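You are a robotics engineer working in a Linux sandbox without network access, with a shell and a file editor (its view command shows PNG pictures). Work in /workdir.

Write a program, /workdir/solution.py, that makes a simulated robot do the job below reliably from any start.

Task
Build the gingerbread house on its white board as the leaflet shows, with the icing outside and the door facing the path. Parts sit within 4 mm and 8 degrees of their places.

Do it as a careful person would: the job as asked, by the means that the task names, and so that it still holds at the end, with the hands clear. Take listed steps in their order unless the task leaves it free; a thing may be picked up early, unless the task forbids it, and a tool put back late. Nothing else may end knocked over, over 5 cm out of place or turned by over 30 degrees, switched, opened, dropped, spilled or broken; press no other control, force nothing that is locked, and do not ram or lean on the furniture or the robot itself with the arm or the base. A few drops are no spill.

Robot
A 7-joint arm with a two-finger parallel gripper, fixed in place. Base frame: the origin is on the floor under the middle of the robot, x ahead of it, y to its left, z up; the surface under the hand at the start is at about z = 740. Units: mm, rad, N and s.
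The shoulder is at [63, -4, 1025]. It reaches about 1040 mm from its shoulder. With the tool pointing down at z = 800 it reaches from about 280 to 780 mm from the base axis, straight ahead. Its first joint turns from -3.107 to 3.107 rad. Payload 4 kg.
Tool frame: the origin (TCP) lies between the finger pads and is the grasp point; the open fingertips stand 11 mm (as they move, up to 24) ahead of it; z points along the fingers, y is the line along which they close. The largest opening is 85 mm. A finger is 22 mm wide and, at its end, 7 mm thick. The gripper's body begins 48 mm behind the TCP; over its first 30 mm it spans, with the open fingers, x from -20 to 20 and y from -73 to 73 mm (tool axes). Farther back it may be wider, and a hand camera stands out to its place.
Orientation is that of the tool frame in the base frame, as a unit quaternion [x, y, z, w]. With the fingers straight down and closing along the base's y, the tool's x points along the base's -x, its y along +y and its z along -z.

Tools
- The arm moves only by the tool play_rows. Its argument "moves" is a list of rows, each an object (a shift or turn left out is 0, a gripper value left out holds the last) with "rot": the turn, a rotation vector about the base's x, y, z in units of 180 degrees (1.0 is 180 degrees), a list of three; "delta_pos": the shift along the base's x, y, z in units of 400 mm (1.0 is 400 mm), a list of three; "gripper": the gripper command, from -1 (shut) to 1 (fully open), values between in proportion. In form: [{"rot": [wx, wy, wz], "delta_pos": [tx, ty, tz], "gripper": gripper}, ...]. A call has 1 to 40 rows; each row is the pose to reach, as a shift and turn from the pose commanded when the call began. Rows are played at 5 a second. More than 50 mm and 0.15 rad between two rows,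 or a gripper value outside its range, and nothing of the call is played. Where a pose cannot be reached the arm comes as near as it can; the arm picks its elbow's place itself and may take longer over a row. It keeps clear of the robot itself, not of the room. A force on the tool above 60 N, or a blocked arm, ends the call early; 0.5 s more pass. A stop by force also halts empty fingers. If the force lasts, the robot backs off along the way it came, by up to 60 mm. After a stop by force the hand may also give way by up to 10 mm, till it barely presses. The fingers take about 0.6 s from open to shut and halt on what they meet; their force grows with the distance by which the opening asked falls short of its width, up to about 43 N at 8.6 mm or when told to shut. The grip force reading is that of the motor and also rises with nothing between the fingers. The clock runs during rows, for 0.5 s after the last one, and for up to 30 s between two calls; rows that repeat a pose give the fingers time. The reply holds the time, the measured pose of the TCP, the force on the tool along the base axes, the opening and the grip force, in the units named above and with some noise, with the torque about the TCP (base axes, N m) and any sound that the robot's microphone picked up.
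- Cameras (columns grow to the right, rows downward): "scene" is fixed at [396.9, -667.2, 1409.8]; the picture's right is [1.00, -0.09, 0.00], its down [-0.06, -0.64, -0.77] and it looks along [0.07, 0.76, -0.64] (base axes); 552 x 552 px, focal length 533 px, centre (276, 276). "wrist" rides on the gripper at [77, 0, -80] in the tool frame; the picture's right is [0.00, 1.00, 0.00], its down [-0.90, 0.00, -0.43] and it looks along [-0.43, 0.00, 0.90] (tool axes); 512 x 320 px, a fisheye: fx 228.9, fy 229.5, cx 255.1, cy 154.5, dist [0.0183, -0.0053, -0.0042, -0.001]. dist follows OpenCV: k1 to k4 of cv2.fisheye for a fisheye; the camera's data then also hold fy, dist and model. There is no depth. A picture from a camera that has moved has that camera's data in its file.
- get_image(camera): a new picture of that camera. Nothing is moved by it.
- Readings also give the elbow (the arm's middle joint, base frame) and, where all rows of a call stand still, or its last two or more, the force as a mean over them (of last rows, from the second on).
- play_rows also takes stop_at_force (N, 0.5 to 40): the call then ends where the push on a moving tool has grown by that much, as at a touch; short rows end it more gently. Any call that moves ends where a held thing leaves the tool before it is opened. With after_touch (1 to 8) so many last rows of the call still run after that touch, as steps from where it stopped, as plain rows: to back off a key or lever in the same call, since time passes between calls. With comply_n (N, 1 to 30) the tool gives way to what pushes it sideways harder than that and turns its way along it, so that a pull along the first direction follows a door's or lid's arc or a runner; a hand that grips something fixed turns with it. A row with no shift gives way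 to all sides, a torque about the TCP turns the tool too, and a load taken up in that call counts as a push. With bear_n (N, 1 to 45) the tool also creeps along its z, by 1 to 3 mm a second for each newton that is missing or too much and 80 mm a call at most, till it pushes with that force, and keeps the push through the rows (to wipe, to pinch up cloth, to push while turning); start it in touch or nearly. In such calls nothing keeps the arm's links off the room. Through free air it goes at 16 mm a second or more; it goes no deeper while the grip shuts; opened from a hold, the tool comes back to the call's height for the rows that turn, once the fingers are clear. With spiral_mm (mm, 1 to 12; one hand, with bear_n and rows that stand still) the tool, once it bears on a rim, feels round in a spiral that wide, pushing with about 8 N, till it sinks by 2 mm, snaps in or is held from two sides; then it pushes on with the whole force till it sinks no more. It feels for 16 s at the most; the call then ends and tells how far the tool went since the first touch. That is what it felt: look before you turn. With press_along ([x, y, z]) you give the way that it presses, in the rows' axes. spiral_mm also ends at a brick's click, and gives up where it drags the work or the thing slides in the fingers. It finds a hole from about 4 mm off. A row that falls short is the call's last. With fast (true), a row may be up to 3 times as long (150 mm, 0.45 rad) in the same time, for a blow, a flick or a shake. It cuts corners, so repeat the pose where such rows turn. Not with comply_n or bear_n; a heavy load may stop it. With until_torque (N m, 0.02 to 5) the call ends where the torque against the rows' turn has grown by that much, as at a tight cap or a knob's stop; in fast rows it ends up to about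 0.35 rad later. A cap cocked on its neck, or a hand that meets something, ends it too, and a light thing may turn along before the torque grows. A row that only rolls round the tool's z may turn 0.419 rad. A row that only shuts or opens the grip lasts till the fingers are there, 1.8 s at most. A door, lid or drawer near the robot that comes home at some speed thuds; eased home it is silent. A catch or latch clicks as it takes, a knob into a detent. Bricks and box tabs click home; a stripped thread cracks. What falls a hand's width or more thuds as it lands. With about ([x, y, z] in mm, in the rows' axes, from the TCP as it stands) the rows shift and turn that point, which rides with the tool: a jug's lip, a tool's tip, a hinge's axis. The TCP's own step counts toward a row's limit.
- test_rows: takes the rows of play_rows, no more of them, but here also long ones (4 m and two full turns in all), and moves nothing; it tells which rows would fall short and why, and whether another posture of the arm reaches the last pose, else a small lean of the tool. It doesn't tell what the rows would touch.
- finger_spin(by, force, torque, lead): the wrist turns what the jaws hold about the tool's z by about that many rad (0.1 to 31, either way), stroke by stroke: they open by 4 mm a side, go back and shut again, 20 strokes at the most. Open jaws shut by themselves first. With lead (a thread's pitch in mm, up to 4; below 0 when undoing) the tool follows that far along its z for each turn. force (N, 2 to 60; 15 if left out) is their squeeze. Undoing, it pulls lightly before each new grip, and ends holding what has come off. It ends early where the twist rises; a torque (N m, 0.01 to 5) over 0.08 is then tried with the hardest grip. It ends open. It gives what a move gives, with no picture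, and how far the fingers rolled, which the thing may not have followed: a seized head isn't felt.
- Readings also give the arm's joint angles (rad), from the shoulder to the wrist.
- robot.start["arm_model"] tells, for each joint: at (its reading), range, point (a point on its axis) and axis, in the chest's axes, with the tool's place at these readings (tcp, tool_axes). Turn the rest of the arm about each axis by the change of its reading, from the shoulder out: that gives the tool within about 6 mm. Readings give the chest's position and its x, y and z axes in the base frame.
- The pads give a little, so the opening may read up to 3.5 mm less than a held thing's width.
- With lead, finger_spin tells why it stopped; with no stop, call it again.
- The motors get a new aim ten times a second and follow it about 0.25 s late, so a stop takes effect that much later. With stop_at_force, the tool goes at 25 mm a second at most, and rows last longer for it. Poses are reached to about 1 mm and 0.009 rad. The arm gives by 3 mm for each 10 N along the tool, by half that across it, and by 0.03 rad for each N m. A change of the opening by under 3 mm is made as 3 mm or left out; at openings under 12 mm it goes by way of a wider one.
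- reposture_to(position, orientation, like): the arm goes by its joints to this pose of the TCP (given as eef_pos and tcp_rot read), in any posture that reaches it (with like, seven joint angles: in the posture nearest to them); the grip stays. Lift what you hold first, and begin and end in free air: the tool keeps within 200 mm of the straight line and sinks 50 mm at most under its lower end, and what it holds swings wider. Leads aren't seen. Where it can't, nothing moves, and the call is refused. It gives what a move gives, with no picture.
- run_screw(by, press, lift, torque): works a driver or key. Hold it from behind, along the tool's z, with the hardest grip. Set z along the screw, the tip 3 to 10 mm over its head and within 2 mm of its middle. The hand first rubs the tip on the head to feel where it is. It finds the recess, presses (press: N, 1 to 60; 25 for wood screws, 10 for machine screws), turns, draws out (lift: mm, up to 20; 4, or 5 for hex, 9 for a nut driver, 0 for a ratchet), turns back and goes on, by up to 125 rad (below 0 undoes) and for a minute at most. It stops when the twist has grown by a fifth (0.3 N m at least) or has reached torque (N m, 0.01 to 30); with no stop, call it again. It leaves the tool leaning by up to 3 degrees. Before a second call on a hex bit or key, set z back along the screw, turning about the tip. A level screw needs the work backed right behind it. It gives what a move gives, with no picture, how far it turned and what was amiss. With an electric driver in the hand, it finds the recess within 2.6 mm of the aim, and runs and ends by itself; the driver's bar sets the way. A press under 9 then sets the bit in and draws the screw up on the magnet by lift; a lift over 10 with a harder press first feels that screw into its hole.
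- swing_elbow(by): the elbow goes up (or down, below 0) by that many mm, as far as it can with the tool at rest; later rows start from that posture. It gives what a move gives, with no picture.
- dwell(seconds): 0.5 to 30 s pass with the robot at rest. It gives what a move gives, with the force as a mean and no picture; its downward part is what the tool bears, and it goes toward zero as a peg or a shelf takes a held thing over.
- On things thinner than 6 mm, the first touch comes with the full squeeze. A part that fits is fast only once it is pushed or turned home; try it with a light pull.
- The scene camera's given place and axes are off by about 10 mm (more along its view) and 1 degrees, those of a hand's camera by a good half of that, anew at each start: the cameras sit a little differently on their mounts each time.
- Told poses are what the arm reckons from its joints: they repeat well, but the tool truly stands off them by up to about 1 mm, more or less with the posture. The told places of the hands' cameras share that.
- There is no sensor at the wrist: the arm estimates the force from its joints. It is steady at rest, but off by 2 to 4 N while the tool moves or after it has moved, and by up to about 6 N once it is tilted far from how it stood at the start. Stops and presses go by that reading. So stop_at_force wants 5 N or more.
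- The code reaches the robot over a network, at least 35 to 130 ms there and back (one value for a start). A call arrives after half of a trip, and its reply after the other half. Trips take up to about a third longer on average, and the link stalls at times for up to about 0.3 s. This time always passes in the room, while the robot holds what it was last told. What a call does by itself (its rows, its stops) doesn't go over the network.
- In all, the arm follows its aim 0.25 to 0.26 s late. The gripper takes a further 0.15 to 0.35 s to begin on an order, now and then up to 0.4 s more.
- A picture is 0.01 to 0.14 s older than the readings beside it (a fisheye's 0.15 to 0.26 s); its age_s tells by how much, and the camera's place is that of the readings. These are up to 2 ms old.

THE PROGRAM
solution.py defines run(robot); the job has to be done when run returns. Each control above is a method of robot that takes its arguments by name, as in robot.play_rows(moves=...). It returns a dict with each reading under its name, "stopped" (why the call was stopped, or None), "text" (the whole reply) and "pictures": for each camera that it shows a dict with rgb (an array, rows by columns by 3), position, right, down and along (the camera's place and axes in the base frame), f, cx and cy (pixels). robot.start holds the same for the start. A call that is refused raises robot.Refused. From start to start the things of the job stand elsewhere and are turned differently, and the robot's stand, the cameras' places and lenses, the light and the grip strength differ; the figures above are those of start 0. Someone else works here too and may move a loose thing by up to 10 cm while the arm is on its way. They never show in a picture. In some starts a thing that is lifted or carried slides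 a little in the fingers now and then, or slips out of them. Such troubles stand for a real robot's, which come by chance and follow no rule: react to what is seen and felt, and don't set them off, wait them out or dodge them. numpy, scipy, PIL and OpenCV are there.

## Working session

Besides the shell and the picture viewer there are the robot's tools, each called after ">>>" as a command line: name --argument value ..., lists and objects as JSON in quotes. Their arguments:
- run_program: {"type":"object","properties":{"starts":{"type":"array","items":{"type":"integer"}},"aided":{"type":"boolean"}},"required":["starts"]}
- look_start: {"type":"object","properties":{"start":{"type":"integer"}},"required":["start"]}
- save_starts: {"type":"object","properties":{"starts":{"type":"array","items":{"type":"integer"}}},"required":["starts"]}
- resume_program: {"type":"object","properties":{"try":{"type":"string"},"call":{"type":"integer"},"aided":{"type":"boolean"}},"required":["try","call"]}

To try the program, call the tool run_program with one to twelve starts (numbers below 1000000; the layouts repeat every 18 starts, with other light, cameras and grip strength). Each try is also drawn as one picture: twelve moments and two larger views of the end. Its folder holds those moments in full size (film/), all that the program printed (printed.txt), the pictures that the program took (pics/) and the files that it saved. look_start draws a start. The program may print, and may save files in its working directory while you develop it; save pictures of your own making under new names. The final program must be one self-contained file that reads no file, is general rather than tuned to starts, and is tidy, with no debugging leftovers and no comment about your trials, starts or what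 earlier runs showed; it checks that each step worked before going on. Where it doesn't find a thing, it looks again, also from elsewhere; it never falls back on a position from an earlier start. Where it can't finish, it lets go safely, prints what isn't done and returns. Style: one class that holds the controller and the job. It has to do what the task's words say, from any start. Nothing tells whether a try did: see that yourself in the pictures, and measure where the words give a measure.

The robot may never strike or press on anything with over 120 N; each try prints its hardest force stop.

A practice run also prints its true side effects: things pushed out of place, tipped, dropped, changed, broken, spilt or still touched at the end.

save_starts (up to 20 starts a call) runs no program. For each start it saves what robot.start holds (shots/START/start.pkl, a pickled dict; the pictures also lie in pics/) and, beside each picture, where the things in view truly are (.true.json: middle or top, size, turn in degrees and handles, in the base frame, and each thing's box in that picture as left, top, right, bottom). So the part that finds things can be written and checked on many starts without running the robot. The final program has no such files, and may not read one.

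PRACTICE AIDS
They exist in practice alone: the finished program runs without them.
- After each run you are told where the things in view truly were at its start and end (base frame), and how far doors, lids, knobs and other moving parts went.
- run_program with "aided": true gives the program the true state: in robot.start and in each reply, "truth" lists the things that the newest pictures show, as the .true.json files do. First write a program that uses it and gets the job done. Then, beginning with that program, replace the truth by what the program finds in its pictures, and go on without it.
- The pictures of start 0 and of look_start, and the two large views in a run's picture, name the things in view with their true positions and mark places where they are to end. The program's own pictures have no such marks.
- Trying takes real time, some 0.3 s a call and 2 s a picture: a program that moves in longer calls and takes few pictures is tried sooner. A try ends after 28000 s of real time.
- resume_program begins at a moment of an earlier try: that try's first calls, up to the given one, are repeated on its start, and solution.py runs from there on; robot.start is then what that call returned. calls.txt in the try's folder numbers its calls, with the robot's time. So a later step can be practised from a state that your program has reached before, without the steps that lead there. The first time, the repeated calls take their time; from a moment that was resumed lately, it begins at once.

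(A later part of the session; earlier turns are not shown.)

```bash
        """Takes the wrist camera to where it sees a spot on the table from some height."""
        options = []
        for yaw, tilt in itertools.product(range(0, 360, 30), (0, -15, -30, 15)):
            tool = pose(yaw=yaw) @ pose(pitch=tilt) @ DOWN
            camera = tool @ self.mount
            tool[:3, 3] = np.r_[spot[:2], TABLE] + camera[:3, 2] * height / camera[2, 2] - camera[:3, 3]
            turn = np.degrees(np.linalg.norm(offset(self.hand.local, tool)[3:]))
            options.append((strain(tool) + turn / 6 + abs(tilt + 15) / 3, tool))
        points = self.obstacles()
        for price, tool in sorted(options, key=lambda option: option[0]):
            unseen = self.leaflet.local is None and tool[0, 3] > 640
            if np.isfinite(price) and not unseen and self.room(tool, points, 85, self.held()) > 30:
                return self.travel(tool)
        return False

    def find(self, thing):
        """Looks for a loose thing that isn't where it was thought to be: near there first, then all over."""
        spots = ([] if thing.local is None else [thing.local[:2, 3]]) + SURVEY
        for spot, height in [(spots[0], 330)] + [(spot, 400) for spot in SURVEY]:
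            if self.viewpoint(spot, height) and self.search(self.look(), thing, np.array(spot), (260, 260)):
                return
        if not self.search(self.look("scene"), thing, np.array(SURVEY[0]), (350, 550)):
            raise RuntimeError(f"the {thing.name} is nowhere to be seen")

    def calibrate(self):
        """Finds how the wrist camera really sits, from views of the board with the hand turned about."""
        eye = self.eyes["wrist"]
        for _ in range(4):
            eye.local, pictures = np.eye(4), []
            middle = self.board.local[:3, 3]
            above = np.r_[SHOULDER[:2] + unit(middle[:2] - SHOULDER[:2]) * min(np.linalg.norm(middle[:2] - SHOULDER[:2]), 590), 0]
            bearing = np.degrees(np.arctan2(above[1], above[0] - SHOULDER[0]))
            for height, yaw in ((220, 180), (150, 290), (110, 180), (150, 70)):
                if not self.travel(pose(above[0], above[1], TABLE + height, yaw=bearing + yaw) @ DOWN):
                    continue
                pictures.append(self.look())
                others, self.things = self.things, [self.board]
                share = self.fit(pictures, [(eye, [5, 5, 8, 0.7, 0.7, 0.7]), (self.board, [10, 10, 0, 0, 0, 3])],
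                                 (20, 12, 6, 3, 2))[0]
                self.things = others
                self.say("calibrate", eye, share, eye.local, self.board.local)
                if share < 0.88:
                    break
            else:
                if len(pictures) > 2:
                    return
            eye.local = np.eye(4)
            self.find(self.board)
            self.board.local[2, 3] = TABLE + self.board.height
        raise RuntimeError("the wrist camera's views of the board don't agree")

    def survey(self):
        """Finds the board and the leaflet, calibrates the cameras, and then finds all the rest."""
        start = {camera: self.develop(camera, data) for camera, data in self.robot.start["pictures"].items()}
        self.viewpoint(SURVEY[0], 400)
        self.eyes["wrist"].white = None
        picture = self.look()
        if not self.search(picture, self.board, np.array(SURVEY[0]), (260, 300), 12):
            self.find(self.board)
        self.board.local = pose(*self.board.local[:2, 3], TABLE + self.board.height,
                                yaw=np.degrees(np.arctan2(self.board.local[1, 0], self.board.local[0, 0])))
        self.search(picture, self.leaflet, np.array([800, 100]), (200, 350), 12)
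        self.calibrate()
        missing = [self.parts[6], self.parts[7], self.tray, self.parts[8], self.rack, self.leaflet]
        for spot in (SURVEY[1], SURVEY[0], SURVEY[2]):
            if self.viewpoint(spot, 400):
                picture = self.look()
                for thing in missing:
                    if thing.local is None:
                        self.search(picture, thing, np.array(spot), (330, 260))
        for thing in missing:
            if thing.local is None:
                self.find(thing)

    # Moving

    def note(self, reply):
        self.reply = reply
        self.hand.local = pose(*reply["eef_pos"])
        self.hand.local[:3, :3] = Rotation.from_quat(reply["tcp_rot"]).as_matrix()

    def play(self, poses, **guard):
        """Takes the tool through some poses; tells whether it got to the last one without a stop."""
        for first in range(0, len(poses), 40):
            here, batch = self.hand.local, poses[first:first + 40]
            rows = [{"delta_pos": ((goal[:3, 3] - here[:3, 3]) / 400).tolist(),
                     "rot": (Rotation.from_matrix(goal[:3, :3] @ here[:3, :3].T).as_rotvec() / np.pi).tolist(),
                     "gripper": 2 * self.opening / 85 - 1} for goal in batch]
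            self.note(self.robot.play_rows(moves=rows, **guard))
            error = offset(self.hand.local, batch[-1])
            if self.reply["stopped"] or np.linalg.norm(error[:3]) > 8 or np.linalg.norm(error[3:]) > 0.05:
                self.say("short", self.reply["text"], error)
                return False
        return True

    def move(self, goal, step=20, **guard):
        return self.play(straight(self.hand.local, goal, step) + [goal], **guard)

    def set_opening(self, opening):
        if opening != self.opening:
            self.opening = opening
            self.play([self.hand.local] * 6)

    def route(self, start, goal):
        """The lowest way between two tool poses that keeps clear of everything, or None."""
        points, gap, load = self.obstacles(), self.reply["finger_gap"], self.held()
        ends = [(tool[:3, 3], self.room(tool, points, gap, load)) for tool in (start, goal)]

        def clear(poses, margin, growth):
            return all(self.room(tool, points, gap, load)
                       > min([margin] + [room - 2 + growth * np.linalg.norm(tool[:3, 3] - end) for end, room in ends])
                       for tool in poses[::4] + poses)

        def lifts(tool):
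            found = []
            for lifted in [tool] + [raised(tool, height) for height in range(30, 241, 30)]:
                if arm_joints(lifted) is None or (found and not clear(straight(found[-1], lifted, 10), 3, 0)):
                    break
                found.append(lifted)
            return found

        ups, downs = lifts(start), lifts(goal)
        pairs = sorted(itertools.product(range(len(ups)), range(len(downs))), key=sum)
        for margin, drawn_in in itertools.product((22, 10), (0, 0.4, 0.8)):
            for up, down in pairs:
                crossing = [arm_joints(ups[up]), arm_joints(downs[down])]
                if drawn_in:
                    crossing.insert(1, np.mean(crossing, 0) + drawn_in * np.array([0, -0.8, 0, 0.8, 0, 0, 0]))
                if crossing[1][3] < 2.4 and clear(swing(crossing, 3), margin, margin / 100):
                    way = ups[:up + 1] + ups[up:up + 1] + swing(crossing) + downs[:down][::-1]
                    return [tool for a, b in zip(way[:-1], way[1:]) for tool in straight(a, b, 36)]
        return None

    def travel(self, goal):
        for _ in range(3):
            way = self.route(self.hand.local, goal)
            if way is None:
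                self.say("no route", self.hand.local, goal)
                return False
            if self.play(way):
                return True
            if self.reply["stopped"]:
                return False
        return False

    # Planning

    def grasps(self, part):
        """Tool poses in the part's axes, each with its opening and a price for being awkward."""
        for (x, z, price), yaw, tilt in itertools.product(part.pivots, part.yaws, range(-60, 61, 10)):
            gap, price = part.gap, price + abs(tilt) * 0.5 + tilt ** 2 / 100
            if part.name == "roof":
                z = 9.5 + 11 * abs(np.sin(np.radians(tilt))) + part.depth * np.cos(np.radians(tilt))
                price += 12 * abs(np.cos(np.radians(yaw))) + 15 * (abs(tilt) > 40)
            if part.name == "chimney" and yaw % 180:
                gap, price = gap + 17, price + 15
            tool = pose(x, 0, z, yaw=yaw) @ pose(pitch=tilt) @ DOWN @ pose(z=part.depth - FINGERTIP)
            yield SimpleNamespace(tool=tool, gap=gap, price=price)

    def plan(self, part, source, targets):
        """The best grasp that serves both for taking a part and for setting it at one of the targets."""
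        options, points = [], self.obstacles(part)
        for grasp in self.grasps(part):
            price = grasp.price + max(strain(source @ pose(z=z) @ grasp.tool) for z in (0, part.hover)) / 2
            if np.isfinite(price):
                roll = arm_joints(source @ grasp.tool)[6]
                for turn, target in enumerate(targets):
                    total = price + max(strain(target @ pose(z=z) @ grasp.tool) for z in (0, part.foot + 25))
                    if np.isfinite(total):
                        options.append((total + 1.5 * abs(arm_joints(target @ grasp.tool)[6] - roll), grasp, turn))
        for price, grasp, turn in sorted(options, key=lambda option: option[0]):
            if all(self.room(frame @ pose(z=z) @ grasp.tool, points, grasp.gap) > 5
                   for frame in (source, targets[turn]) for z in (0, 20, 40)):
                return SimpleNamespace(tool=grasp.tool, gap=grasp.gap, turn=turn, price=price)
        return None

    def plan_for(self, part, place):
        return self.plan(part, self.where(part), [self.board.local @ place @ pose(yaw=turn) for turn in part.turns])

    # Handling

    def reach(self, part, grasp):
        """Brings the open fingers round a part; False if it wasn't where it was thought to be."""
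        self.set_opening(grasp.gap)
        loose = part.parent or part
        for _ in range(3):
            before = self.where(part)
            if not self.travel(before @ pose(z=part.hover) @ grasp.tool):
                return False
            picture = self.look()
            if not self.track(picture, loose):
                self.find(loose)
                return False
            if loose is not part:
                self.say("part", part, self.fit([picture], [(part, part.play)], (3, 2)), part.local)
            change = offset(before, self.where(part))
            if np.linalg.norm(change[:3]) < 4 and np.linalg.norm(change[3:]) < 0.07:
                break
        else:
            return False
        if self.move(self.where(part) @ grasp.tool, 5, stop_at_force=8):
            picture = self.look()
            if self.track(picture, loose, (4, 2)):
                return True
        self.move(self.hand.local @ np.linalg.inv(grasp.tool) @ pose(z=part.hover) @ grasp.tool)
        return False

    def take(self, part, grasp):
        if not self.reach(part, grasp):
            return False
        self.set_opening(part.grip)
        self.attach(part, self.hand)
        seat = np.linalg.inv(part.local) @ pose(z=FINGERTIP - part.depth)
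        wanted = grasp.tool @ pose(z=FINGERTIP - part.depth)
        error = offset(wanted, seat)
        self.say("gripped", part, self.reply["finger_gap"], self.reply["gripper_force"], error)
        error *= [1, 0, 1, 1, 1, 1] if part.name in ("roof", "stick") else [1, 0, 1, 0, 1, 0]
        part.local = pose(z=FINGERTIP - part.depth) @ np.linalg.inv(wanted @ nudge(error))
        self.check_hold(self.look(), part)
        self.move(raised(self.hand.local, 28), 8)
        return self.check_hold(self.look(), part)

    def check_hold(self, picture, part):
        before = part.local
        share = self.fit([picture], [(part, part.slack)], (6, 3, 2))[0]
        self.say("hold", part, self.reply["finger_gap"], share, self.likeness(picture, part), offset(before, part.local))
        if part.name != "roof":
            part.local = before
        if self.reply["finger_gap"] < part.width - 3.5:
            raise RuntimeError("dropped")
        return True

    def over(self, part, place, height, aside=(0, 0)):
        """The tool pose that has the held part some height short of its place on the board."""
        return self.board.local @ pose(*aside) @ place @ pose(z=height) @ np.linalg.inv(part.local)

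    def put(self, part, place, aside):
        for _ in range(4):
            if not self.travel(self.over(part, place, part.foot + 25, aside)):
                raise RuntimeError("no way")
            picture = self.look()
            self.check_hold(picture, part)
            if not self.track(picture, self.board):
                self.find(self.board)
                continue
            self.move(self.over(part, place, part.foot + 4, aside), 5, stop_at_force=8)
            self.move(self.over(part, place, part.foot + 4), 3)
            picture = self.look()
            self.check_hold(picture, part)
            self.track(picture, self.board, (4, 2))
            self.say("entry", part, offset(self.board.local @ place, self.where(part)))
            self.move(self.over(part, place, part.foot + 3), 3)
            self.move(self.over(part, place, 0), 1.5, stop_at_force=9)
            error = offset(self.board.local @ place, self.where(part))
            self.say("seated", part, error, self.reply["force"])
            if error[2] < 2.5:
                return True
            self.look()
            self.move(self.over(part, place, part.foot + 25), 8)
        return False

    def install(self, part, place, aside):
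        for _ in range(4):
            grasp = self.plan_for(part, place)
            if grasp is None:
                raise RuntimeError("no grasp")
            self.say("plan", part, grasp.price, grasp.tool)
            if self.take(part, grasp):
                place = place @ pose(yaw=part.turns[grasp.turn])
                if not self.put(part, place, aside):
                    raise RuntimeError("jam")
                self.set_opening(grasp.gap)
                tool = self.where(part) @ pose(z=part.hover) @ np.linalg.inv(part.local)
                part.parent, part.local = self.board, place
                self.move(tool, 12)
                picture = self.look()
                self.track(picture, self.board)
                self.say("verify", part, self.fit([picture], [(part, part.play)]), self.likeness(picture, part), offset(place, part.local))
                part.local = place
                return

    def build(self):
        self.survey()
        for name, places in STEPS:
            parts, places = [part for part in self.parts if part.name == name], list(places)
            while parts:
                prices = [[getattr(self.plan_for(part, place), "price", 500) for place, _ in places] for part in parts]
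                order = min(itertools.permutations(range(len(parts))),
                            key=lambda order: sum(prices[i][j] for i, j in enumerate(order)))
                first = min(range(len(parts)), key=lambda i: prices[i][order[i]])
                self.install(parts.pop(first), *places.pop(order[first]))
E
python - <<'E'
s=open('/workdir/shapes.py').read()
s=s.replace("BRIGHT, HIDDEN = range(10)\n","""BRIGHT, HIDDEN = range(10)
TINTS = np.array([[0.92, 0.92, 0.92], [1.0, 1.0, 1.0], [0.7, 0.42, 0.22], [0.9, 0.75, 0.55], [0.7, 0.2, 0.25],
                  [0.2, 0.4, 0.2], [0.3, 0.3, 0.3], [0.5, 0.35, 0.3], [1.12, 1.15, 1.17], [0.2, 0.2, 0.2]])
SURVEY = [(600, 70), (600, -230), (560, 380)]
SURE = {"board": 0.6, "rack": 0.55, "tray": 0.5, "leaflet": 0.4, "roof": 0.6, "chimney": 0.6}
""")
open('/workdir/ginger.py','w').write(s+open('/workdir/body.py').read())
E
mkdir -p old; mv shapes.py old_shapes.py mech.py percep.py body.py t[1-7].py m[123].py old/
sed -i 's/from shapes import/from ginger import/' truth.py
cat > dev.py <<'E'
import ginger,pickle,traceback,sys,time,copy
import numpy as np
from ginger import *
from truth import NAMES,tpose
np.set_printoptions(suppress=True,precision=2,linewidth=200)
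def p6(T): return np.r_[T[:3,3],Rotation.from_matrix(T[:3,:3]).as_euler('xyz',degrees=True)]
class Dev(HouseBuilder):
    def __init__(s,robot):
        s.log=[];s.truth=None;s.t0=time.time();s.last={}
        super().__init__(robot)
    def state(s):
        return [(None if t.parent is None else getattr(t.parent,'number',-1),t.local) for t in s.things],{k:(e.local,e.white) for k,e in s.eyes.items()},s.mount
    def look(s,camera='wrist'):
        o=s.robot.get_image(camera=camera); d=o['pictures'][camera]
        f=sys._getframe(1); h=s.held()
        pic=s.develop(camera,d)
        s.log.append(dict(tag=f.f_code.co_name,line=f.f_lineno,camera=camera,data=d,truth=o.get('truth'),reply={k:v for k,v in s.reply.items() if k not in('pictures','truth')},state=s.state()))
        s.truth=o.get('truth')
        print(f"#{len(s.log)-1} t={s.reply['clock']:.0f} {f.f_code.co_name} {camera} real={time.time()-s.t0:.0f} cpu={time.process_time():.0f} q={np.array(s.reply['joint angles'])}")
        for t in s.truth or []:
            n=NAMES.get(t['name'])
            if n is None: continue
            c=[x for x in s.things if x.name==n and s.where(x) is not None]
            if not c or n=='leaflet': continue
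            x=min(c,key=lambda x:np.linalg.norm(placed(s.where(x),x.shape.centre)-t['centre']))
            e=placed(s.where(x),x.shape.centre)-t['centre']
            if np.linalg.norm(e)>3.5 or x is h: print('     TRUTH',n,t['centre'],t['yaw'],t['tilt'],'mine-true',e)
        return pic
    def say(s,*w):
        o=[]
        for x in w:
            if isinstance(x,SimpleNamespace): o.append(x.name)
            elif isinstance(x,np.ndarray) and x.shape==(4,4): o.append(str(p6(x)))
            elif isinstance(x,np.ndarray) and x.shape==(6,): o.append(str(np.r_[x[:3],np.degrees(x[3:])]))
            elif isinstance(x,float): o.append(f'{x:.2f}')
            elif isinstance(x,list): o.append(str(np.array(x)))
            else: o.append(str(x).replace('\n',' | '))
        print('  ',*o)
def run(robot):
    b=Dev(robot)
    try: b.build()
    except Exception: traceback.print_exc(file=sys.stdout); b.look(); b.look('scene')
    else: b.look('scene')
    pickle.dump(b.log,open('log.pkl','wb'))
E
cat > solution.py <<'E'
import os,sys
os.environ['OMP_NUM_THREADS']='1';os.environ['OPENBLAS_NUM_THREADS']='1'
sys.path.insert(0,'/workdir')
from dev import run
E
cat runs/007_start0/solution.py | head -8; python -c "import dev"
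```

```text
import numpy as np, pickle
from scipy.spatial.transform import Rotation as Ro
def Rz(a): return Ro.from_euler('z',a,degrees=True).as_matrix()
def Ry(a): return Ro.from_euler('y',a,degrees=True).as_matrix()
def Rx(a): return Ro.from_euler('x',a,degrees=True).as_matrix()
DOWN=np.diag([-1.,1,-1])
CAM=np.array([77.,0,-80]); AL=np.array([-0.431,0,0.902])
np.set_printoptions(suppress=True,linewidth=200)
```

>>> run_program --starts '[0]' --aided true

```text
start 0: the program ran to its end; ended at 309 s after 153 calls; force stops 0; side effects: wj roof0 is still touched; picture: runs/009_start0/film.png
truly, at the start (base frame, mm): slotted house board middle [532.0, 155.0, 750.0], turned 55.0 degrees; gingerbread window gable middle [602.0, 445.0, 807.0], turned -86.0 degrees; gingerbread door gable middle [542.0, 442.0, 807.0], turned -86.0 degrees; gingerbread wall middle [482.0, 438.0, 783.0], turned -86.0 degrees; gingerbread roof middle [564.0, -139.0, 768.0], turned -77.0 degrees; gingerbread fir tree middle [360.0, 472.0, 784.0], turned -86.0 degrees; peppermint stick middle [634.0, -62.0, 781.0], turned -77.0 degrees; gingerbread wall middle [422.0, 434.0, 783.0], turned -86.0 degrees; gingerbread roof middle [426.0, -261.0, 768.0], turned -138.0 degrees; gingerbread fir tree middle [365.0, 388.0, 784.0], turned -86.0 degrees; peppermint stick middle [661.0, -179.0, 781.0], turned -77.0 degrees; gingerbread chimney middle [749.0, -99.0, 767.0], turned -90.0 degrees; wall rack middle [482.0, 438.0, 748.0], turned -86.0 degrees
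truly, at the end (base frame, mm): slotted house board middle [532.0, 155.0, 750.0], turned 55.0 degrees; gingerbread window gable middle [473.0, 195.0, 811.0], turned -125.0 degrees; gingerbread door gable middle [562.0, 135.0, 811.0], turned 55.0 degrees; gingerbread wall middle [547.0, 207.0, 787.0], turned 145.0 degrees; gingerbread roof middle [477.0, 110.0, 881.0], turned -36.0 degrees; gingerbread fir tree middle [360.0, 472.0, 784.0], turned -86.0 degrees; peppermint stick middle [634.0, -62.0, 781.0], turned -77.0 degrees; gingerbread wall middle [488.0, 122.0, 787.0], turned -35.0 degrees; gingerbread roof middle [426.0, -261.0, 768.0], turned -138.0 degrees; gingerbread fir tree middle [365.0, 388.0, 784.0], turned -86.0 degrees; peppermint stick middle [661.0, -179.0, 781.0], turned -77.0 degrees; gingerbread chimney middle [749.0, -99.0, 767.0], turned -90.0 degrees; roof rack middle [525.0, -148.0, 748.0], turned -77.0 degrees; wall rack middle [483.0, 438.0, 748.0], turned -86.0 degrees; leaflet middle [843.0, 197.0, 873.0], turned -80.0 degrees
n row 12: the force on the tool changed by as much as was asked; the commanded pose now lies on the row's line, as far along as the tool got [-1.07  0.78  5.64 -1.3   0.25 -0.28]
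   seated roof [ 1.73  0.17  5.69  0.24 -1.33 -0.03] [-2.4  0.7 -1. ]
#55 t=307 put wrist real=307 cpu=27 q=[ 0.49  0.47  0.69  2.17 -1.24  0.79 -1.04]
     TRUTH roof [490.0, 125.0, 858.0] -37.0 39 mine-true [ 1.92  3.78 -1.77]
     TRUTH tree [360.0, 472.0, 784.0] -86.0 0 mine-true [-0.19 -3.69  0.92]
     TRUTH stick [634.0, -62.0, 781.0] -77.0 0 mine-true [-4.84  0.27  2.34]
     TRUTH tree [365.0, 388.0, 784.0] -86.0 0 mine-true [ 1.4  -3.43  0.63]
     TRUTH stick [661.0, -179.0, 781.0] -77.0 0 mine-true [-3.94  0.56  2.51]
     TRUTH chimney [749.0, -99.0, 767.0] -90.0 0 mine-true [-3.33  4.53  0.06]
     TRUTH tray [525.0, -148.0, 748.0] -77.0 0 mine-true [-3.48 -1.2   2.58]
Traceback (most recent call last):
  File "/workdir/dev.py", line 41, in run
    try: b.build()
         ~~~~~~~^^
  File "/workdir/ginger.py", line 983, in build
    self.install(parts.pop(first), *places.pop(order[first]))
    ~~~~~~~~~~~~^^^^^^^^^^^^^^^^^^^^^^^^^^^^^^^^^^^^^^^^^^^^^
  File "/workdir/ginger.py", line 963, in install
    raise RuntimeError("jam")
RuntimeError: jam
#56 t=309 run wrist real=310 cpu=27 q=[ 0.47  0.41  0.73  2.15 -1.11  0.85 -1.11]
     TRUTH roof [477.0, 110.0, 882.0] -36.0 38 mine-true [ 1.68  3.53 -2.21]
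     TRUTH tree [360.0, 472.0, 784.0] -86.0 0 mine-true [-0.19 -3.69  0.92]
     TRUTH stick [634.0, -62.0, 781.0] -77.0 0 mine-true [-4.84  0.27  2.34]
     TRUTH tree [365.0, 388.0, 784.0] -86.0 0 mine-true [ 1.4  -3.43  0.63]
     TRUTH stick [661.0, -179.0, 781.0] -77.0 0 mine-true [-3.94  0.56  2.51]
     TRUTH chimney [749.0, -99.0, 767.0] -90.0 0 mine-true [-3.33  4.53  0.06]
     TRUTH tray [525.0, -148.0, 748.0] -77.0 0 mine-true [-3.48 -1.2   2.58]
#57 t=309 run scene real=311 cpu=27 q=[ 0.47  0.41  0.73  2.15 -1.11  0.85 -1.11]
     TRUTH roof [477.0, 110.0, 881.0] -36.0 38 mine-true [ 1.68  3.53 -1.21]
     TRUTH tree [360.0, 472.0, 784.0] -86.0 0 mine-true [-0.19 -3.69  0.92]
     TRUTH stick [634.0, -62.0, 781.0] -77.0 0 mine-true [-4.84  0.27  2.34]
     TRUTH tree [365.0, 388.0, 784.0] -86.0 0 mine-true [ 1.4  -3.43  0.63]
     TRUTH stick [661.0, -179.0, 781.0] -77.0 0 mine-true [-3.94  0.56  2.51]
     TRUTH chimney [749.0, -99.0, 767.0] -90.0 0 mine-true [-3.33  4.53  0.06]
     TRUTH tray [525.0, -148.0, 748.0] -77.0 0 mine-true [-3.48 -1.2   2.58]
```

```bash
cd /workdir; grep -v "TRUTH \(tree\|stick\|chimney\|tray\)" runs/009_start0/printed.txt | cut -c1-260 | sed 's/short clock.*stopped/short ../'
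```

```text
#0 t=22 survey wrist real=14 cpu=1 q=[ 0.4  -0.13  0.66  1.87 -0.11  1.19 -2.32]
   search board 0.99 0.75 [533.19 147.61 763.46  -0.07   0.03  55.35]
   search leaflet 0.32 0.97 [ 649.19  170.39  736.16    0.01    0.02 -179.44]
#1 t=36 calibrate wrist real=24 cpu=3 q=[ 0.42  0.51  0.2   1.46 -0.1   1.18  0.09]
     TRUTH board [532.0, 155.0, 750.0] 55.0 0 mine-true [ 1.19 -7.39  0.15]
   calibrate wrist 1.00 [ 2.24 -0.58  3.45  0.13  0.56  0.2 ] [530.73 156.27 760.     0.    -0.    55.4 ]
#2 t=44 calibrate wrist real=29 cpu=3 q=[ 0.13  0.61 -0.28  1.56  0.19  0.99  1.76]
   calibrate wrist 1.00 [ 4.5  -2.08  3.08 -0.03  0.39  0.02] [531.8  155.35 760.     0.    -0.    55.51]
#3 t=52 calibrate wrist real=34 cpu=3 q=[ 0.45  0.65  0.23  1.62 -0.18  0.89  0.16]
   calibrate wrist 0.99 [ 3.82 -2.36  3.05 -0.08  0.52 -0.08] [531.62 155.28 760.     0.    -0.    55.68]
#4 t=60 calibrate wrist real=40 cpu=3 q=[ 0.78  0.69  0.79  1.59 -0.53  1.08 -1.46]
   calibrate wrist 0.99 [ 3.38 -2.19  3.1  -0.05  0.68 -0.48] [531.54 155.18 760.     0.    -0.    56.11]
#5 t=65 survey wrist real=44 cpu=3 q=[-0.3   0.77  0.85  0.81 -0.56  1.74 -1.22]
   search roof 0.94 0.95 [ 425.49 -262.34  756.43   -0.26    0.07 -137.18]
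   search roof 0.94 0.94 [ 561.41 -139.08  756.93   -0.73   -0.29  -76.15]
   search tray 0.73 0.88 [ 521.53 -149.19  758.58   -0.04   -0.08  -76.55]
   search chimney 0.92 0.94 [745.66 -94.46 739.56   0.03  -0.    89.16]
   search rack 0.14 0.54 [ 752.43 -499.99  756.51    0.01   -0.05   78.35]
   search leaflet 0.23 0.59 [ 572.46 -402.07  741.72    0.05   -0.02  -86.81]
#6 t=73 survey wrist real=54 cpu=9 q=[ 0.08  0.36  0.88  1.44 -0.53  1.54 -1.29]
   search rack 0.21 0.56 [265.82 302.18 757.35  -0.1    0.01 161.27]
   search leaflet 0.35 0.99 [ 557.75  121.23  740.39    0.05    0.03 -169.14]
#7 t=79 survey wrist real=62 cpu=12 q=[ 0.9   0.1   0.7   1.69 -0.28  1.21 -2.22]
   search rack 0.83 0.70 [478.55 438.33 754.53  -0.05  -0.04 -85.45]
   search leaflet 0.32 0.96 [565.83 252.46 740.7    0.07   0.02 162.26]
#8 t=85 find wrist real=69 cpu=15 q=[ 0.18  0.41  0.82  1.6  -0.58  1.31 -1.33]
     TRUTH window gable [602.0, 445.0, 807.0] -86.0 0 mine-true [-3.78  2.9  -2.  ]
     TRUTH door gable [542.0, 442.0, 807.0] -86.0 0 mine-true [-3.69  1.13 -1.95]
     TRUTH wall [482.0, 438.0, 783.0] -86.0 0 mine-true [-3.67  0.33 -1.97]
     TRUTH wall [422.0, 434.0, 783.0] -86.0 0 mine-true [-3.48 -0.43 -1.92]
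   search leaflet 0.28 0.97 [675.83 -21.63 741.25   0.09  -0.06 100.78]
#9 t=88 find wrist real=72 cpu=16 q=[ 0.07  0.35  0.85  1.44 -0.51  1.54 -1.29]
     TRUTH window gable [602.0, 445.0, 807.0] -86.0 0 mine-true [-3.78  2.9  -2.  ]
     TRUTH door gable [542.0, 442.0, 807.0] -86.0 0 mine-true [-3.69  1.13 -1.95]
     TRUTH wall [482.0, 438.0, 783.0] -86.0 0 mine-true [-3.67  0.33 -1.97]
     TRUTH wall [422.0, 434.0, 783.0] -86.0 0 mine-true [-3.48 -0.43 -1.92]
   search leaflet 0.28 0.98 [670.02  -0.46 740.15   0.    -0.01  99.74]
#10 t=92 find wrist real=76 cpu=18 q=[-0.41  0.49  0.99  1.32 -0.66  1.62 -1.27]
     TRUTH window gable [602.0, 445.0, 807.0] -86.0 0 mine-true [-3.78  2.9  -2.  ]
     TRUTH door gable [542.0, 442.0, 807.0] -86.0 0 mine-true [-3.69  1.13 -1.95]
     TRUTH wall [482.0, 438.0, 783.0] -86.0 0 mine-true [-3.67  0.33 -1.97]
     TRUTH wall [422.0, 434.0, 783.0] -86.0 0 mine-true [-3.48 -0.43 -1.92]
   search leaflet 0.47 0.99 [ 699.7  -295.39  740.54   -0.11    0.2    64.64]
   plan window gable 8.60 [  2.08  -0.   101.82 180.    10.    -0.  ]
#11 t=105 reach wrist real=85 cpu=19 q=[ 0.82  1.06  0.68  0.69 -0.74  1.46 -1.88]
     TRUTH window gable [602.0, 445.0, 807.0] -86.0 0 mine-true [-3.78  2.9  -2.  ]
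     TRUTH door gable [542.0, 442.0, 807.0] -86.0 0 mine-true [-3.69  1.13 -1.95]
     TRUTH wall [482.0, 438.0, 783.0] -86.0 0 mine-true [-3.67  0.33 -1.97]
     TRUTH wall [422.0, 434.0, 783.0] -86.0 0 mine-true [-3.48 -0.43 -1.92]
     TRUTH rack [482.0, 438.0, 748.0] -86.0 0 mine-true [-3.45  0.32 -1.47]
   track rack 0.65 0.75 [ 1.95  4.95  3.35  0.53 -0.08  0.14]
   part window gable [0.78] [ -0.05 120.79  -0.02   0.54  -0.01  -0.37]
#12 t=106 reach wrist real=87 cpu=19 q=[ 0.83  1.04  0.68  0.73 -0.74  1.43 -1.87]
   track rack 0.68 0.72 [ 1.13 -0.85 -1.4  -0.11 -0.14  0.06]
   part window gable [0.78] [ -0.06 120.85  -0.11   0.67  -0.03  -0.5 ]
#13 t=109 reach wrist real=90 cpu=19 q=[ 0.84  1.08  0.67  0.8  -0.74  1.34 -1.84]
   track rack 0.61 0.79 [-0.42 -0.21 -0.18 -0.2  -0.18  0.11]
   gripped window gable 6.60 42.20 [ 1.57  0.51 -0.73 -0.06 -0.11  0.2 ]
#14 t=112 take wrist real=94 cpu=19 q=[ 0.84  1.08  0.67  0.79 -0.74  1.35 -1.84]
     TRUTH window gable [602.0, 446.0, 807.0] -86.0 0 mine-true [0.41 1.08 0.11]
   hold window gable 6.60 0.70 0.78 [ 0.08  0.03 -0.28  0.16  0.25  0.15]
#15 t=114 take wrist real=97 cpu=19 q=[ 0.84  1.06  0.7   0.75 -0.76  1.41 -1.86]
     TRUTH window gable [603.0, 446.0, 835.0] -86.0 1 mine-true [ 0.26  1.53 -0.07]
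   hold window gable 6.60 0.89 0.86 [ 0.36  0.01 -0.17  0.09  0.15  0.01]
#16 t=117 put wrist real=101 cpu=20 q=[ 1.01  0.54  0.94  1.9  -0.73  0.92 -1.87]
     TRUTH window gable [470.0, 193.0, 846.0] -124.0 1 mine-true [ 1.14  1.06 -0.25]
   hold window gable 6.60 0.90 0.85 [ 0.27 -0.03 -0.15  0.17  0.23  0.13]
   track board 1.00 0.82 [ 1.64 -0.38 -0.36 -0.19 -0.04  0.02]
#17 t=120 put wrist real=105 cpu=20 q=[ 0.99  0.58  0.9   1.92 -0.79  0.86 -1.83]
     TRUTH window gable [473.0, 196.0, 824.0] -124.0 1 mine-true [ 0.76  0.81 -0.14]
   hold window gable 6.60 0.88 0.83 [ 0.3  -0.07  0.02  0.27  0.27  0.32]
   track board 1.00 0.77 [-0.15  0.36  0.23 -0.06 -0.05 -0.04]
   entry window gable [-0.89  0.31 13.72 -0.08 -0.02 -0.04]
   seated window gable [ 0.2   0.23  1.06 -0.08 -0.14  0.06] [-0.2  0.3  1. ]
#18 t=128 install wrist real=112 cpu=20 q=[ 1.03  0.54  0.96  1.88 -0.72  0.93 -1.89]
   track board 0.98 0.75 [-0.25 -0.36  0.02  0.15  0.03  0.07]
   verify window gable [0.95] 0.89 [-0.18  0.29  0.05  0.27 -0.04  0.39]
   plan wall 2.24 [ -0.   0.  62. 180.   0. 180.]
#19 t=145 reach wrist real=123 cpu=20 q=[ 0.87  0.77 -0.01  1.33  0.01  1.04  0.78]
   track rack 0.73 0.66 [-2.67 -0.57 -0.92 -0.09  0.39 -0.22]
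   part wall [0.9] [ -0.1  -59.14   0.     0.82   0.02  -0.25]
#20 t=148 reach wrist real=125 cpu=21 q=[ 0.88  0.82 -0.    1.37  0.02  0.94  0.76]
   track rack 0.70 0.69 [-0.12  0.02  0.25 -0.1   0.13  0.11]
   gripped wall 6.60 42.50 [-0.63 -0.25 -0.2   0.08 -0.37 -0.14]
#21 t=150 take wrist real=128 cpu=21 q=[ 0.88  0.82 -0.    1.37  0.02  0.94  0.76]
     TRUTH wall [423.0, 434.0, 783.0] -85.0 0 mine-true [-1.7   0.32 -0.87]
   hold wall 6.60 0.79 0.71 [ 0.49  0.19 -0.24 -0.47  0.18  0.63]
#22 t=152 take wrist real=131 cpu=21 q=[ 0.89  0.78  0.02  1.35 -0.    1.    0.78]
     TRUTH wall [423.0, 434.0, 811.0] -85.0 1 mine-true [-1.33  0.51 -0.95]
   hold wall 6.60 0.85 0.85 [ 0.37  0.36 -0.41 -0.32  0.36  0.59]
#23 t=158 put wrist real=137 cpu=21 q=[ 0.17  0.56 -0.15  1.78  0.12  0.81  2.17]
     TRUTH wall [493.0, 120.0, 821.0] -34.0 0 mine-true [-0.18 -0.33  0.05]
   hold wall 6.60 0.86 0.75 [ 0.5   0.54 -0.17 -0.26  0.1   0.65]
   track board 0.88 0.70 [-1.07  1.01  0.47  0.25 -0.    0.2 ]
#24 t=161 put wrist real=141 cpu=21 q=[ 0.17  0.59 -0.15  1.81  0.12  0.75  2.17]
     TRUTH wall [488.0, 122.0, 802.0] -34.0 0 mine-true [-0.86  0.07 -0.34]
   hold wall 6.60 0.80 0.71 [ 0.25  0.41 -0.01 -0.36  0.17  0.64]
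   track board 0.88 0.65 [ 0.32  0.4  -0.34  0.11  0.11  0.3 ]
   entry wall [-0.07 -0.78 15.01  0.37  0.06 -0.35]
   seated wall [-0.35 -0.46  0.95 -0.25 -0.11 -0.12] [-0.2 -2.   0.5]
#25 t=168 install wrist real=148 cpu=21 q=[ 0.16  0.55 -0.17  1.78  0.12  0.82  2.17]
   track board 0.93 0.72 [-0.41  0.22  0.13 -0.07 -0.11 -0.31]
   verify wall [0.94] 0.92 [-0.33  0.15 -0.09  0.06 -0.01  0.39]
   plan wall 28.39 [-35.08   0.    68.82 180.    10.   180.  ]
#26 t=174 reach wrist real=152 cpu=22 q=[0.93 1.05 0.11 0.73 0.02 1.49 0.78]
   track rack 0.78 0.67 [ 1.29  0.45 -0.83 -0.06  0.11 -0.34]
   part wall [0.81] [ 0.14  0.01  0.13 -0.29  0.01 -0.  ]
#27 t=176 reach wrist real=154 cpu=22 q=[0.93 1.07 0.1  0.8  0.03 1.39 0.77]
   track rack 0.77 0.67 [-0.33 -0.4   0.69  0.15 -0.09  0.17]
   gripped wall 6.60 42.30 [-1.15  1.34  0.06  0.15  0.33  0.01]
#28 t=179 take wrist real=158 cpu=22 q=[0.93 1.07 0.1  0.8  0.02 1.39 0.77]
     TRUTH wall [483.0, 438.0, 783.0] -86.0 1 mine-true [-0.56  0.27 -0.95]
   hold wall 6.60 0.74 0.57 [ 0.93  0.39 -0.07 -0.95  0.09  0.31]
#29 t=180 take wrist real=160 cpu=22 q=[0.93 1.05 0.1  0.77 0.03 1.45 0.78]
     TRUTH wall [484.0, 438.0, 810.0] -85.0 1 mine-true [-0.99  0.24 -0.59]
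   hold wall 6.60 0.77 0.69 [ 1.03  0.29 -0.05 -0.51  0.04  0.23]
#30 t=191 put wrist real=172 cpu=23 q=[ 0.49  0.83  0.43  1.26 -0.45  1.26 -0.59]
     TRUTH wall [549.0, 206.0, 822.0] 146.0 0 mine-true [-0.03  1.88 -0.92]
   hold wall 6.60 0.68 0.73 [ 1.46  0.39 -1.21 -0.4   0.52  0.33]
   track board 0.88 0.67 [ 0.44 -1.75 -0.42 -0.06  0.18 -0.22]
#31 t=195 put wrist real=175 cpu=23 q=[ 0.49  0.86  0.41  1.28 -0.46  1.22 -0.58]
     TRUTH wall [547.0, 208.0, 801.0] 146.0 0 mine-true [-0.08  1.94 -0.77]
   hold wall 6.60 0.86 0.73 [ 1.3   0.55 -1.23 -0.49  0.63  0.53]
   track board 0.82 0.66 [ 0.24 -0.27 -0.15 -0.11  0.03 -0.11]
   entry wall [ 0.8  -1.49 14.28 -0.01 -0.37  0.14]
   seated wall [ 0.08  0.54  0.12 -0.11  0.11  0.14] [ 1.6 -0.2 -0.7]
#32 t=203 install wrist real=184 cpu=23 q=[ 0.49  0.82  0.42  1.27 -0.44  1.26 -0.6 ]
   track board 0.85 0.64 [ 0.11 -0.26  0.3   0.08  0.01  0.18]
   verify wall [0.9] 0.93 [ 0.54 -0.05  0.06 -0.42  0.05  0.53]
   plan door gable 4.43 [  0.  -0. 102. 180.   0.  -0.]
#33 t=208 reach wrist real=188 cpu=23 q=[ 0.96  1.    0.66  0.8  -0.55  1.47 -2.  ]
   track rack 0.70 0.69 [ 2.81  0.94  1.3   0.27 -0.01 -0.08]
   part door gable [0.81] [-0.2  59.88  0.   -0.03 -0.06  0.16]
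#34 t=211 reach wrist real=190 cpu=23 q=[ 0.97  1.03  0.64  0.9  -0.56  1.35 -1.96]
   track rack 0.72 0.58 [-0.94 -0.04  0.85  0.05  0.12  0.02]
   gripped door gable 6.60 42.20 [ 1.59  0.94 -0.01  0.14  0.    0.28]
#35 t=214 take wrist real=193 cpu=23 q=[ 0.98  1.02  0.65  0.91 -0.56  1.34 -1.96]
     TRUTH door gable [542.0, 442.0, 807.0] -86.0 0 mine-true [ 0.37 -0.48  1.75]
   hold door gable 6.60 0.67 0.61 [ 0.35 -0.2  -1.27  0.37 -0.86  0.58]
#36 t=215 take wrist real=196 cpu=23 q=[ 0.97  0.99  0.65  0.87 -0.54  1.4  -1.98]
     TRUTH door gable [542.0, 442.0, 835.0] -86.0 0 mine-true [-0.01 -0.28  1.54]
   hold door gable 6.60 0.93 0.62 [-0.5  -0.2  -1.57  0.37 -0.54  0.53]
#37 t=226 put wrist real=207 cpu=24 q=[ 0.35  0.64  0.15  1.45 -0.1   1.06  0.8 ]
     TRUTH door gable [568.0, 132.0, 843.0] 56.0 0 mine-true [-0.59  1.93  2.17]
   hold door gable 6.60 0.91 0.68 [-0.62 -0.15 -1.84  0.41 -0.58  0.52]
   track board 0.82 0.57 [-1.21  1.21  0.94 -0.01  0.01  0.03]
#38 t=230 put wrist real=212 cpu=24 q=[ 0.35  0.66  0.14  1.49 -0.1   1.01  0.8 ]
     TRUTH door gable [561.0, 135.0, 824.0] 56.0 0 mine-true [-0.9   1.29  2.02]
   hold door gable 6.60 0.67 0.74 [-0.58 -0.29 -1.69  0.52 -0.56  0.15]
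   track board 0.78 0.55 [-0.36 -0.24 -0.84 -0.11 -0.31 -0.02]
   entry door gable [ 0.12  1.2  14.69  0.12  0.24 -0.13]
   seated door gable [-0.   -0.84  1.14 -0.09  0.09  0.08] [0.3 0.9 0.9]
#39 t=237 install wrist real=221 cpu=24 q=[ 0.36  0.62  0.16  1.45 -0.1   1.09  0.8 ]
   track board 0.82 0.56 [-0.12  0.01 -0.92 -0.07 -0.24  0.06]
   verify door gable [0.7] 0.65 [-0.01  0.39 -0.05 -0.6  -0.08  0.28]
   plan roof 11.11 [ -0.   -0.   33.5 180.    0.  -90. ]
#40 t=256 reach wrist real=233 cpu=25 q=[ 0.28  0.93  1.01  1.55 -0.83  1.14 -1.99]
   track roof 0.91 0.93 [-0.21  3.09 -0.92  0.36  0.87  0.18]
#41 t=259 reach wrist real=235 cpu=25 q=[ 0.25  0.99  0.96  1.57 -0.88  1.08 -1.96]
   track roof 0.89 0.90 [ 0.4   0.29  0.18  0.36 -0.21 -0.13]
   gripped roof 17.60 42.70 [-0.12  1.05  0.25 -0.06  0.63 -0.24]
#42 t=261 take wrist real=238 cpu=25 q=[ 0.25  0.98  0.96  1.57 -0.88  1.08 -1.96]
     TRUTH roof [564.0, -138.0, 768.0] -77.0 0 mine-true [ 0.46 -0.05  0.31]
   hold roof 17.60 0.79 0.83 [-0.4   2.39 -3.52  2.34  0.53  0.19]
#43 t=263 take wrist real=240 cpu=25 q=[ 0.26  0.94  0.98  1.55 -0.84  1.13 -1.98]
     TRUTH roof [564.0, -138.0, 796.0] -77.0 0 mine-true [ 2.39  0.49 -3.59]
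   hold roof 17.60 0.75 0.76 [-0.05 -0.66  0.3  -0.51  0.13  0.01]
#44 t=267 put wrist real=245 cpu=25 q=[ 0.36  0.44  0.73  2.27 -1.38  0.93 -0.76]
     TRUTH roof [478.0, 107.0, 881.0] -35.0 39 mine-true [ 2.55  3.53 -1.  ]
   hold roof 17.60 0.66 0.70 [ 0.11  0.31 -0.27  0.15 -0.5  -0.22]
   track board 0.93 0.63 [ 0.94 -0.42  1.08 -0.48  0.03 -0.23]
#45 t=270 put wrist real=249 cpu=25 q=[ 0.38  0.48  0.7   2.26 -1.44  0.92 -0.73]
     TRUTH roof [486.0, 119.0, 866.0] -35.0 38 mine-true [ 2.    3.63 -0.62]
   hold roof 17.60 0.70 0.74 [-0.15 -0.01  0.32  0.22  0.58  0.28]
   track board 0.85 0.64 [-0.29  0.13 -0.46 -0.05  0.01 -0.12]
   entry roof [ 0.76  0.93 16.72  0.26  0.92  0.47]
   short clock: 274.8 | eef_pos: [483.0, 116.6, 873.8] | tcp_rot: [-0.443, 0.837, 0.139, 0.289] | force: [-1.2, 0.7, -1.0] | ft_torque: [-0.02, -0.35, -0.16] | finger_gap: 17.6 | gripper_force: 43.0 | joint angles: [0.396, 0.508, 0.681, 2.281, -1.525, 0.883, -
   seated roof [ 0.48  0.65  3.39  0.18 -0.36  0.09] [-1.2  0.7 -1. ]
#46 t=275 put wrist real=256 cpu=25 q=[ 0.4   0.51  0.68  2.28 -1.52  0.88 -0.69]
     TRUTH roof [491.0, 126.0, 856.0] -36.0 42 mine-true [ 2.03  3.89 -0.93]
#47 t=278 put wrist real=261 cpu=26 q=[ 0.38  0.42  0.72  2.28 -1.38  0.9  -0.76]
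     TRUTH roof [477.0, 109.0, 882.0] -36.0 42 mine-true [ 2.7   3.16 -0.98]
   hold roof 17.90 0.64 0.69 [ 0.38  0.92 -0.22  4.48 -1.47 -0.04]
   track board 0.85 0.65 [ 0.19 -0.08  0.12 -0.13  0.02 -0.  ]
#48 t=281 put wrist real=265 cpu=26 q=[ 0.44  0.46  0.71  2.21 -1.31  0.85 -0.91]
     TRUTH roof [485.0, 120.0, 866.0] -35.0 38 mine-true [ 2.43  3.5  -1.21]
   hold roof 17.90 0.68 0.75 [-0.2   0.31 -0.15  0.28  0.62  0.54]
   track board 0.89 0.63 [-0.18  0.39 -0.43 -0.16  0.04 -0.02]
   entry roof [ 0.59  1.33 15.9   0.45  0.97  0.52]
   short clock: 285.7 | eef_pos: [483.9, 118.2, 874.5] | tcp_rot: [-0.447, 0.849, 0.124, 0.254] | force: [-0.7, 0.5, 2.3] | ft_torque: [-0.16, -0.25, -0.09] | finger_gap: 17.9 | gripper_force: 42.3 | joint angles: [0.461, 0.482, 0.688, 2.229, -1.398, 0.806, -0
   seated roof [ 1.11  0.94  2.74  0.43 -0.73  0.12] [-0.7  0.5  2.3]
#49 t=286 put wrist real=273 cpu=26 q=[ 0.46  0.48  0.69  2.23 -1.4   0.81 -0.87]
     TRUTH roof [491.0, 127.0, 856.0] -37.0 41 mine-true [ 1.91  3.65 -1.33]
#50 t=289 put wrist real=278 cpu=26 q=[ 0.45  0.4   0.73  2.22 -1.23  0.84 -0.98]
     TRUTH roof [477.0, 109.0, 882.0] -36.0 40 mine-true [ 1.95  4.03 -1.31]
   hold roof 17.90 0.67 0.68 [ 0.13  0.32  0.55  2.99 -0.61 -0.05]
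   track board 0.86 0.64 [ 0.09 -0.04 -0.01  0.01 -0.   -0.07]
#51 t=292 put wrist real=283 cpu=26 q=[ 0.5   0.45  0.72  2.18 -1.22  0.81 -1.05]
     TRUTH roof [485.0, 121.0, 866.0] -36.0 37 mine-true [ 1.74  2.95 -1.51]
   hold roof 17.90 0.67 0.72 [ 0.03  0.09 -0.06  0.24 -0.22 -0.07]
   track board 0.89 0.61 [ 0.29  0.33 -0.14  0.01  0.02  0.01]
   entry roof [ 0.37  0.64 16.16  0.3  -0.15 -0.17]
   short clock: 296.5 | eef_pos: [483.8, 117.6, 876.9] | tcp_rot: [-0.451, 0.856, 0.114, 0.224] | force: [-2.0, 0.1, -0.4] | ft_torque: [-0.08, -0.15, -0.28] | finger_gap: 17.9 | gripper_force: 42.8 | joint angles: [0.51, 0.468, 0.702, 2.182, -1.265, 0.775, -1
   seated roof [ 1.46 -0.1   5.93 -0.02 -0.94 -0.12] [-2.   0.1 -0.4]
#52 t=296 put wrist real=291 cpu=27 q=[ 0.51  0.47  0.7   2.18 -1.26  0.78 -1.03]
     TRUTH roof [490.0, 126.0, 858.0] -37.0 38 mine-true [ 1.72  2.76 -1.68]
#53 t=300 put wrist real=296 cpu=27 q=[ 0.51  0.39  0.75  2.18 -1.13  0.81 -1.11]
     TRUTH roof [477.0, 110.0, 882.0] -37.0 37 mine-true [ 2.15  3.11 -1.61]
   hold roof 17.90 0.64 0.68 [ 0.23  0.09 -0.41  0.66 -1.16 -0.32]
   track board 0.91 0.59 [-0.09 -0.36  0.23  0.04 -0.06  0.02]
#54 t=303 put wrist real=300 cpu=27 q=[ 0.48  0.46  0.71  2.15 -1.17  0.84 -1.08]
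     TRUTH roof [485.0, 120.0, 866.0] -35.0 37 mine-true [ 1.44  3.69 -2.39]
   hold roof 17.90 0.65 0.74 [-0.03  0.07 -0.47 -0.41 -0.15 -0.05]
   track board 0.88 0.63 [ 0.07  0.35 -0.02 -0.03 -0.01 -0.07]
   entry roof [ 0.16 -0.21 15.13 -0.24  0.22  0.04]
   short clock: 307.1 | eef_pos: [484.0, 116.9, 877.6] | tcp_rot: [-0.457, 0.853, 0.119, 0.222] | force: [-2.4, 0.7, -1.0] | ft_torque: [-0.12, -0.3, -0.3] | finger_gap: 17.9 | gripper_force: 43.0 | joint angles: [0.49, 0.469, 0.691, 2.168, -1.244, 0.791, -1.0
   seated roof [ 1.73  0.17  5.69  0.24 -1.33 -0.03] [-2.4  0.7 -1. ]
#55 t=307 put wrist real=307 cpu=27 q=[ 0.49  0.47  0.69  2.17 -1.24  0.79 -1.04]
     TRUTH roof [490.0, 125.0, 858.0] -37.0 39 mine-true [ 1.92  3.78 -1.77]
Traceback (most recent call last):
  File "/workdir/dev.py", line 41, in run
    try: b.build()
         ~~~~~~~^^
  File "/workdir/ginger.py", line 983, in build
    self.install(parts.pop(first), *places.pop(order[first]))
    ~~~~~~~~~~~~^^^^^^^^^^^^^^^^^^^^^^^^^^^^^^^^^^^^^^^^^^^^^
  File "/workdir/ginger.py", line 963, in install
    raise RuntimeError("jam")
RuntimeError: jam
#56 t=309 run wrist real=310 cpu=27 q=[ 0.47  0.41  0.73  2.15 -1.11  0.85 -1.11]
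     TRUTH roof [477.0, 110.0, 882.0] -36.0 38 mine-true [ 1.68  3.53 -2.21]
#57 t=309 run scene real=311 cpu=27 q=[ 0.47  0.41  0.73  2.15 -1.11  0.85 -1.11]
     TRUTH roof [477.0, 110.0, 881.0] -36.0 38 mine-true [ 1.68  3.53 -1.21]
```

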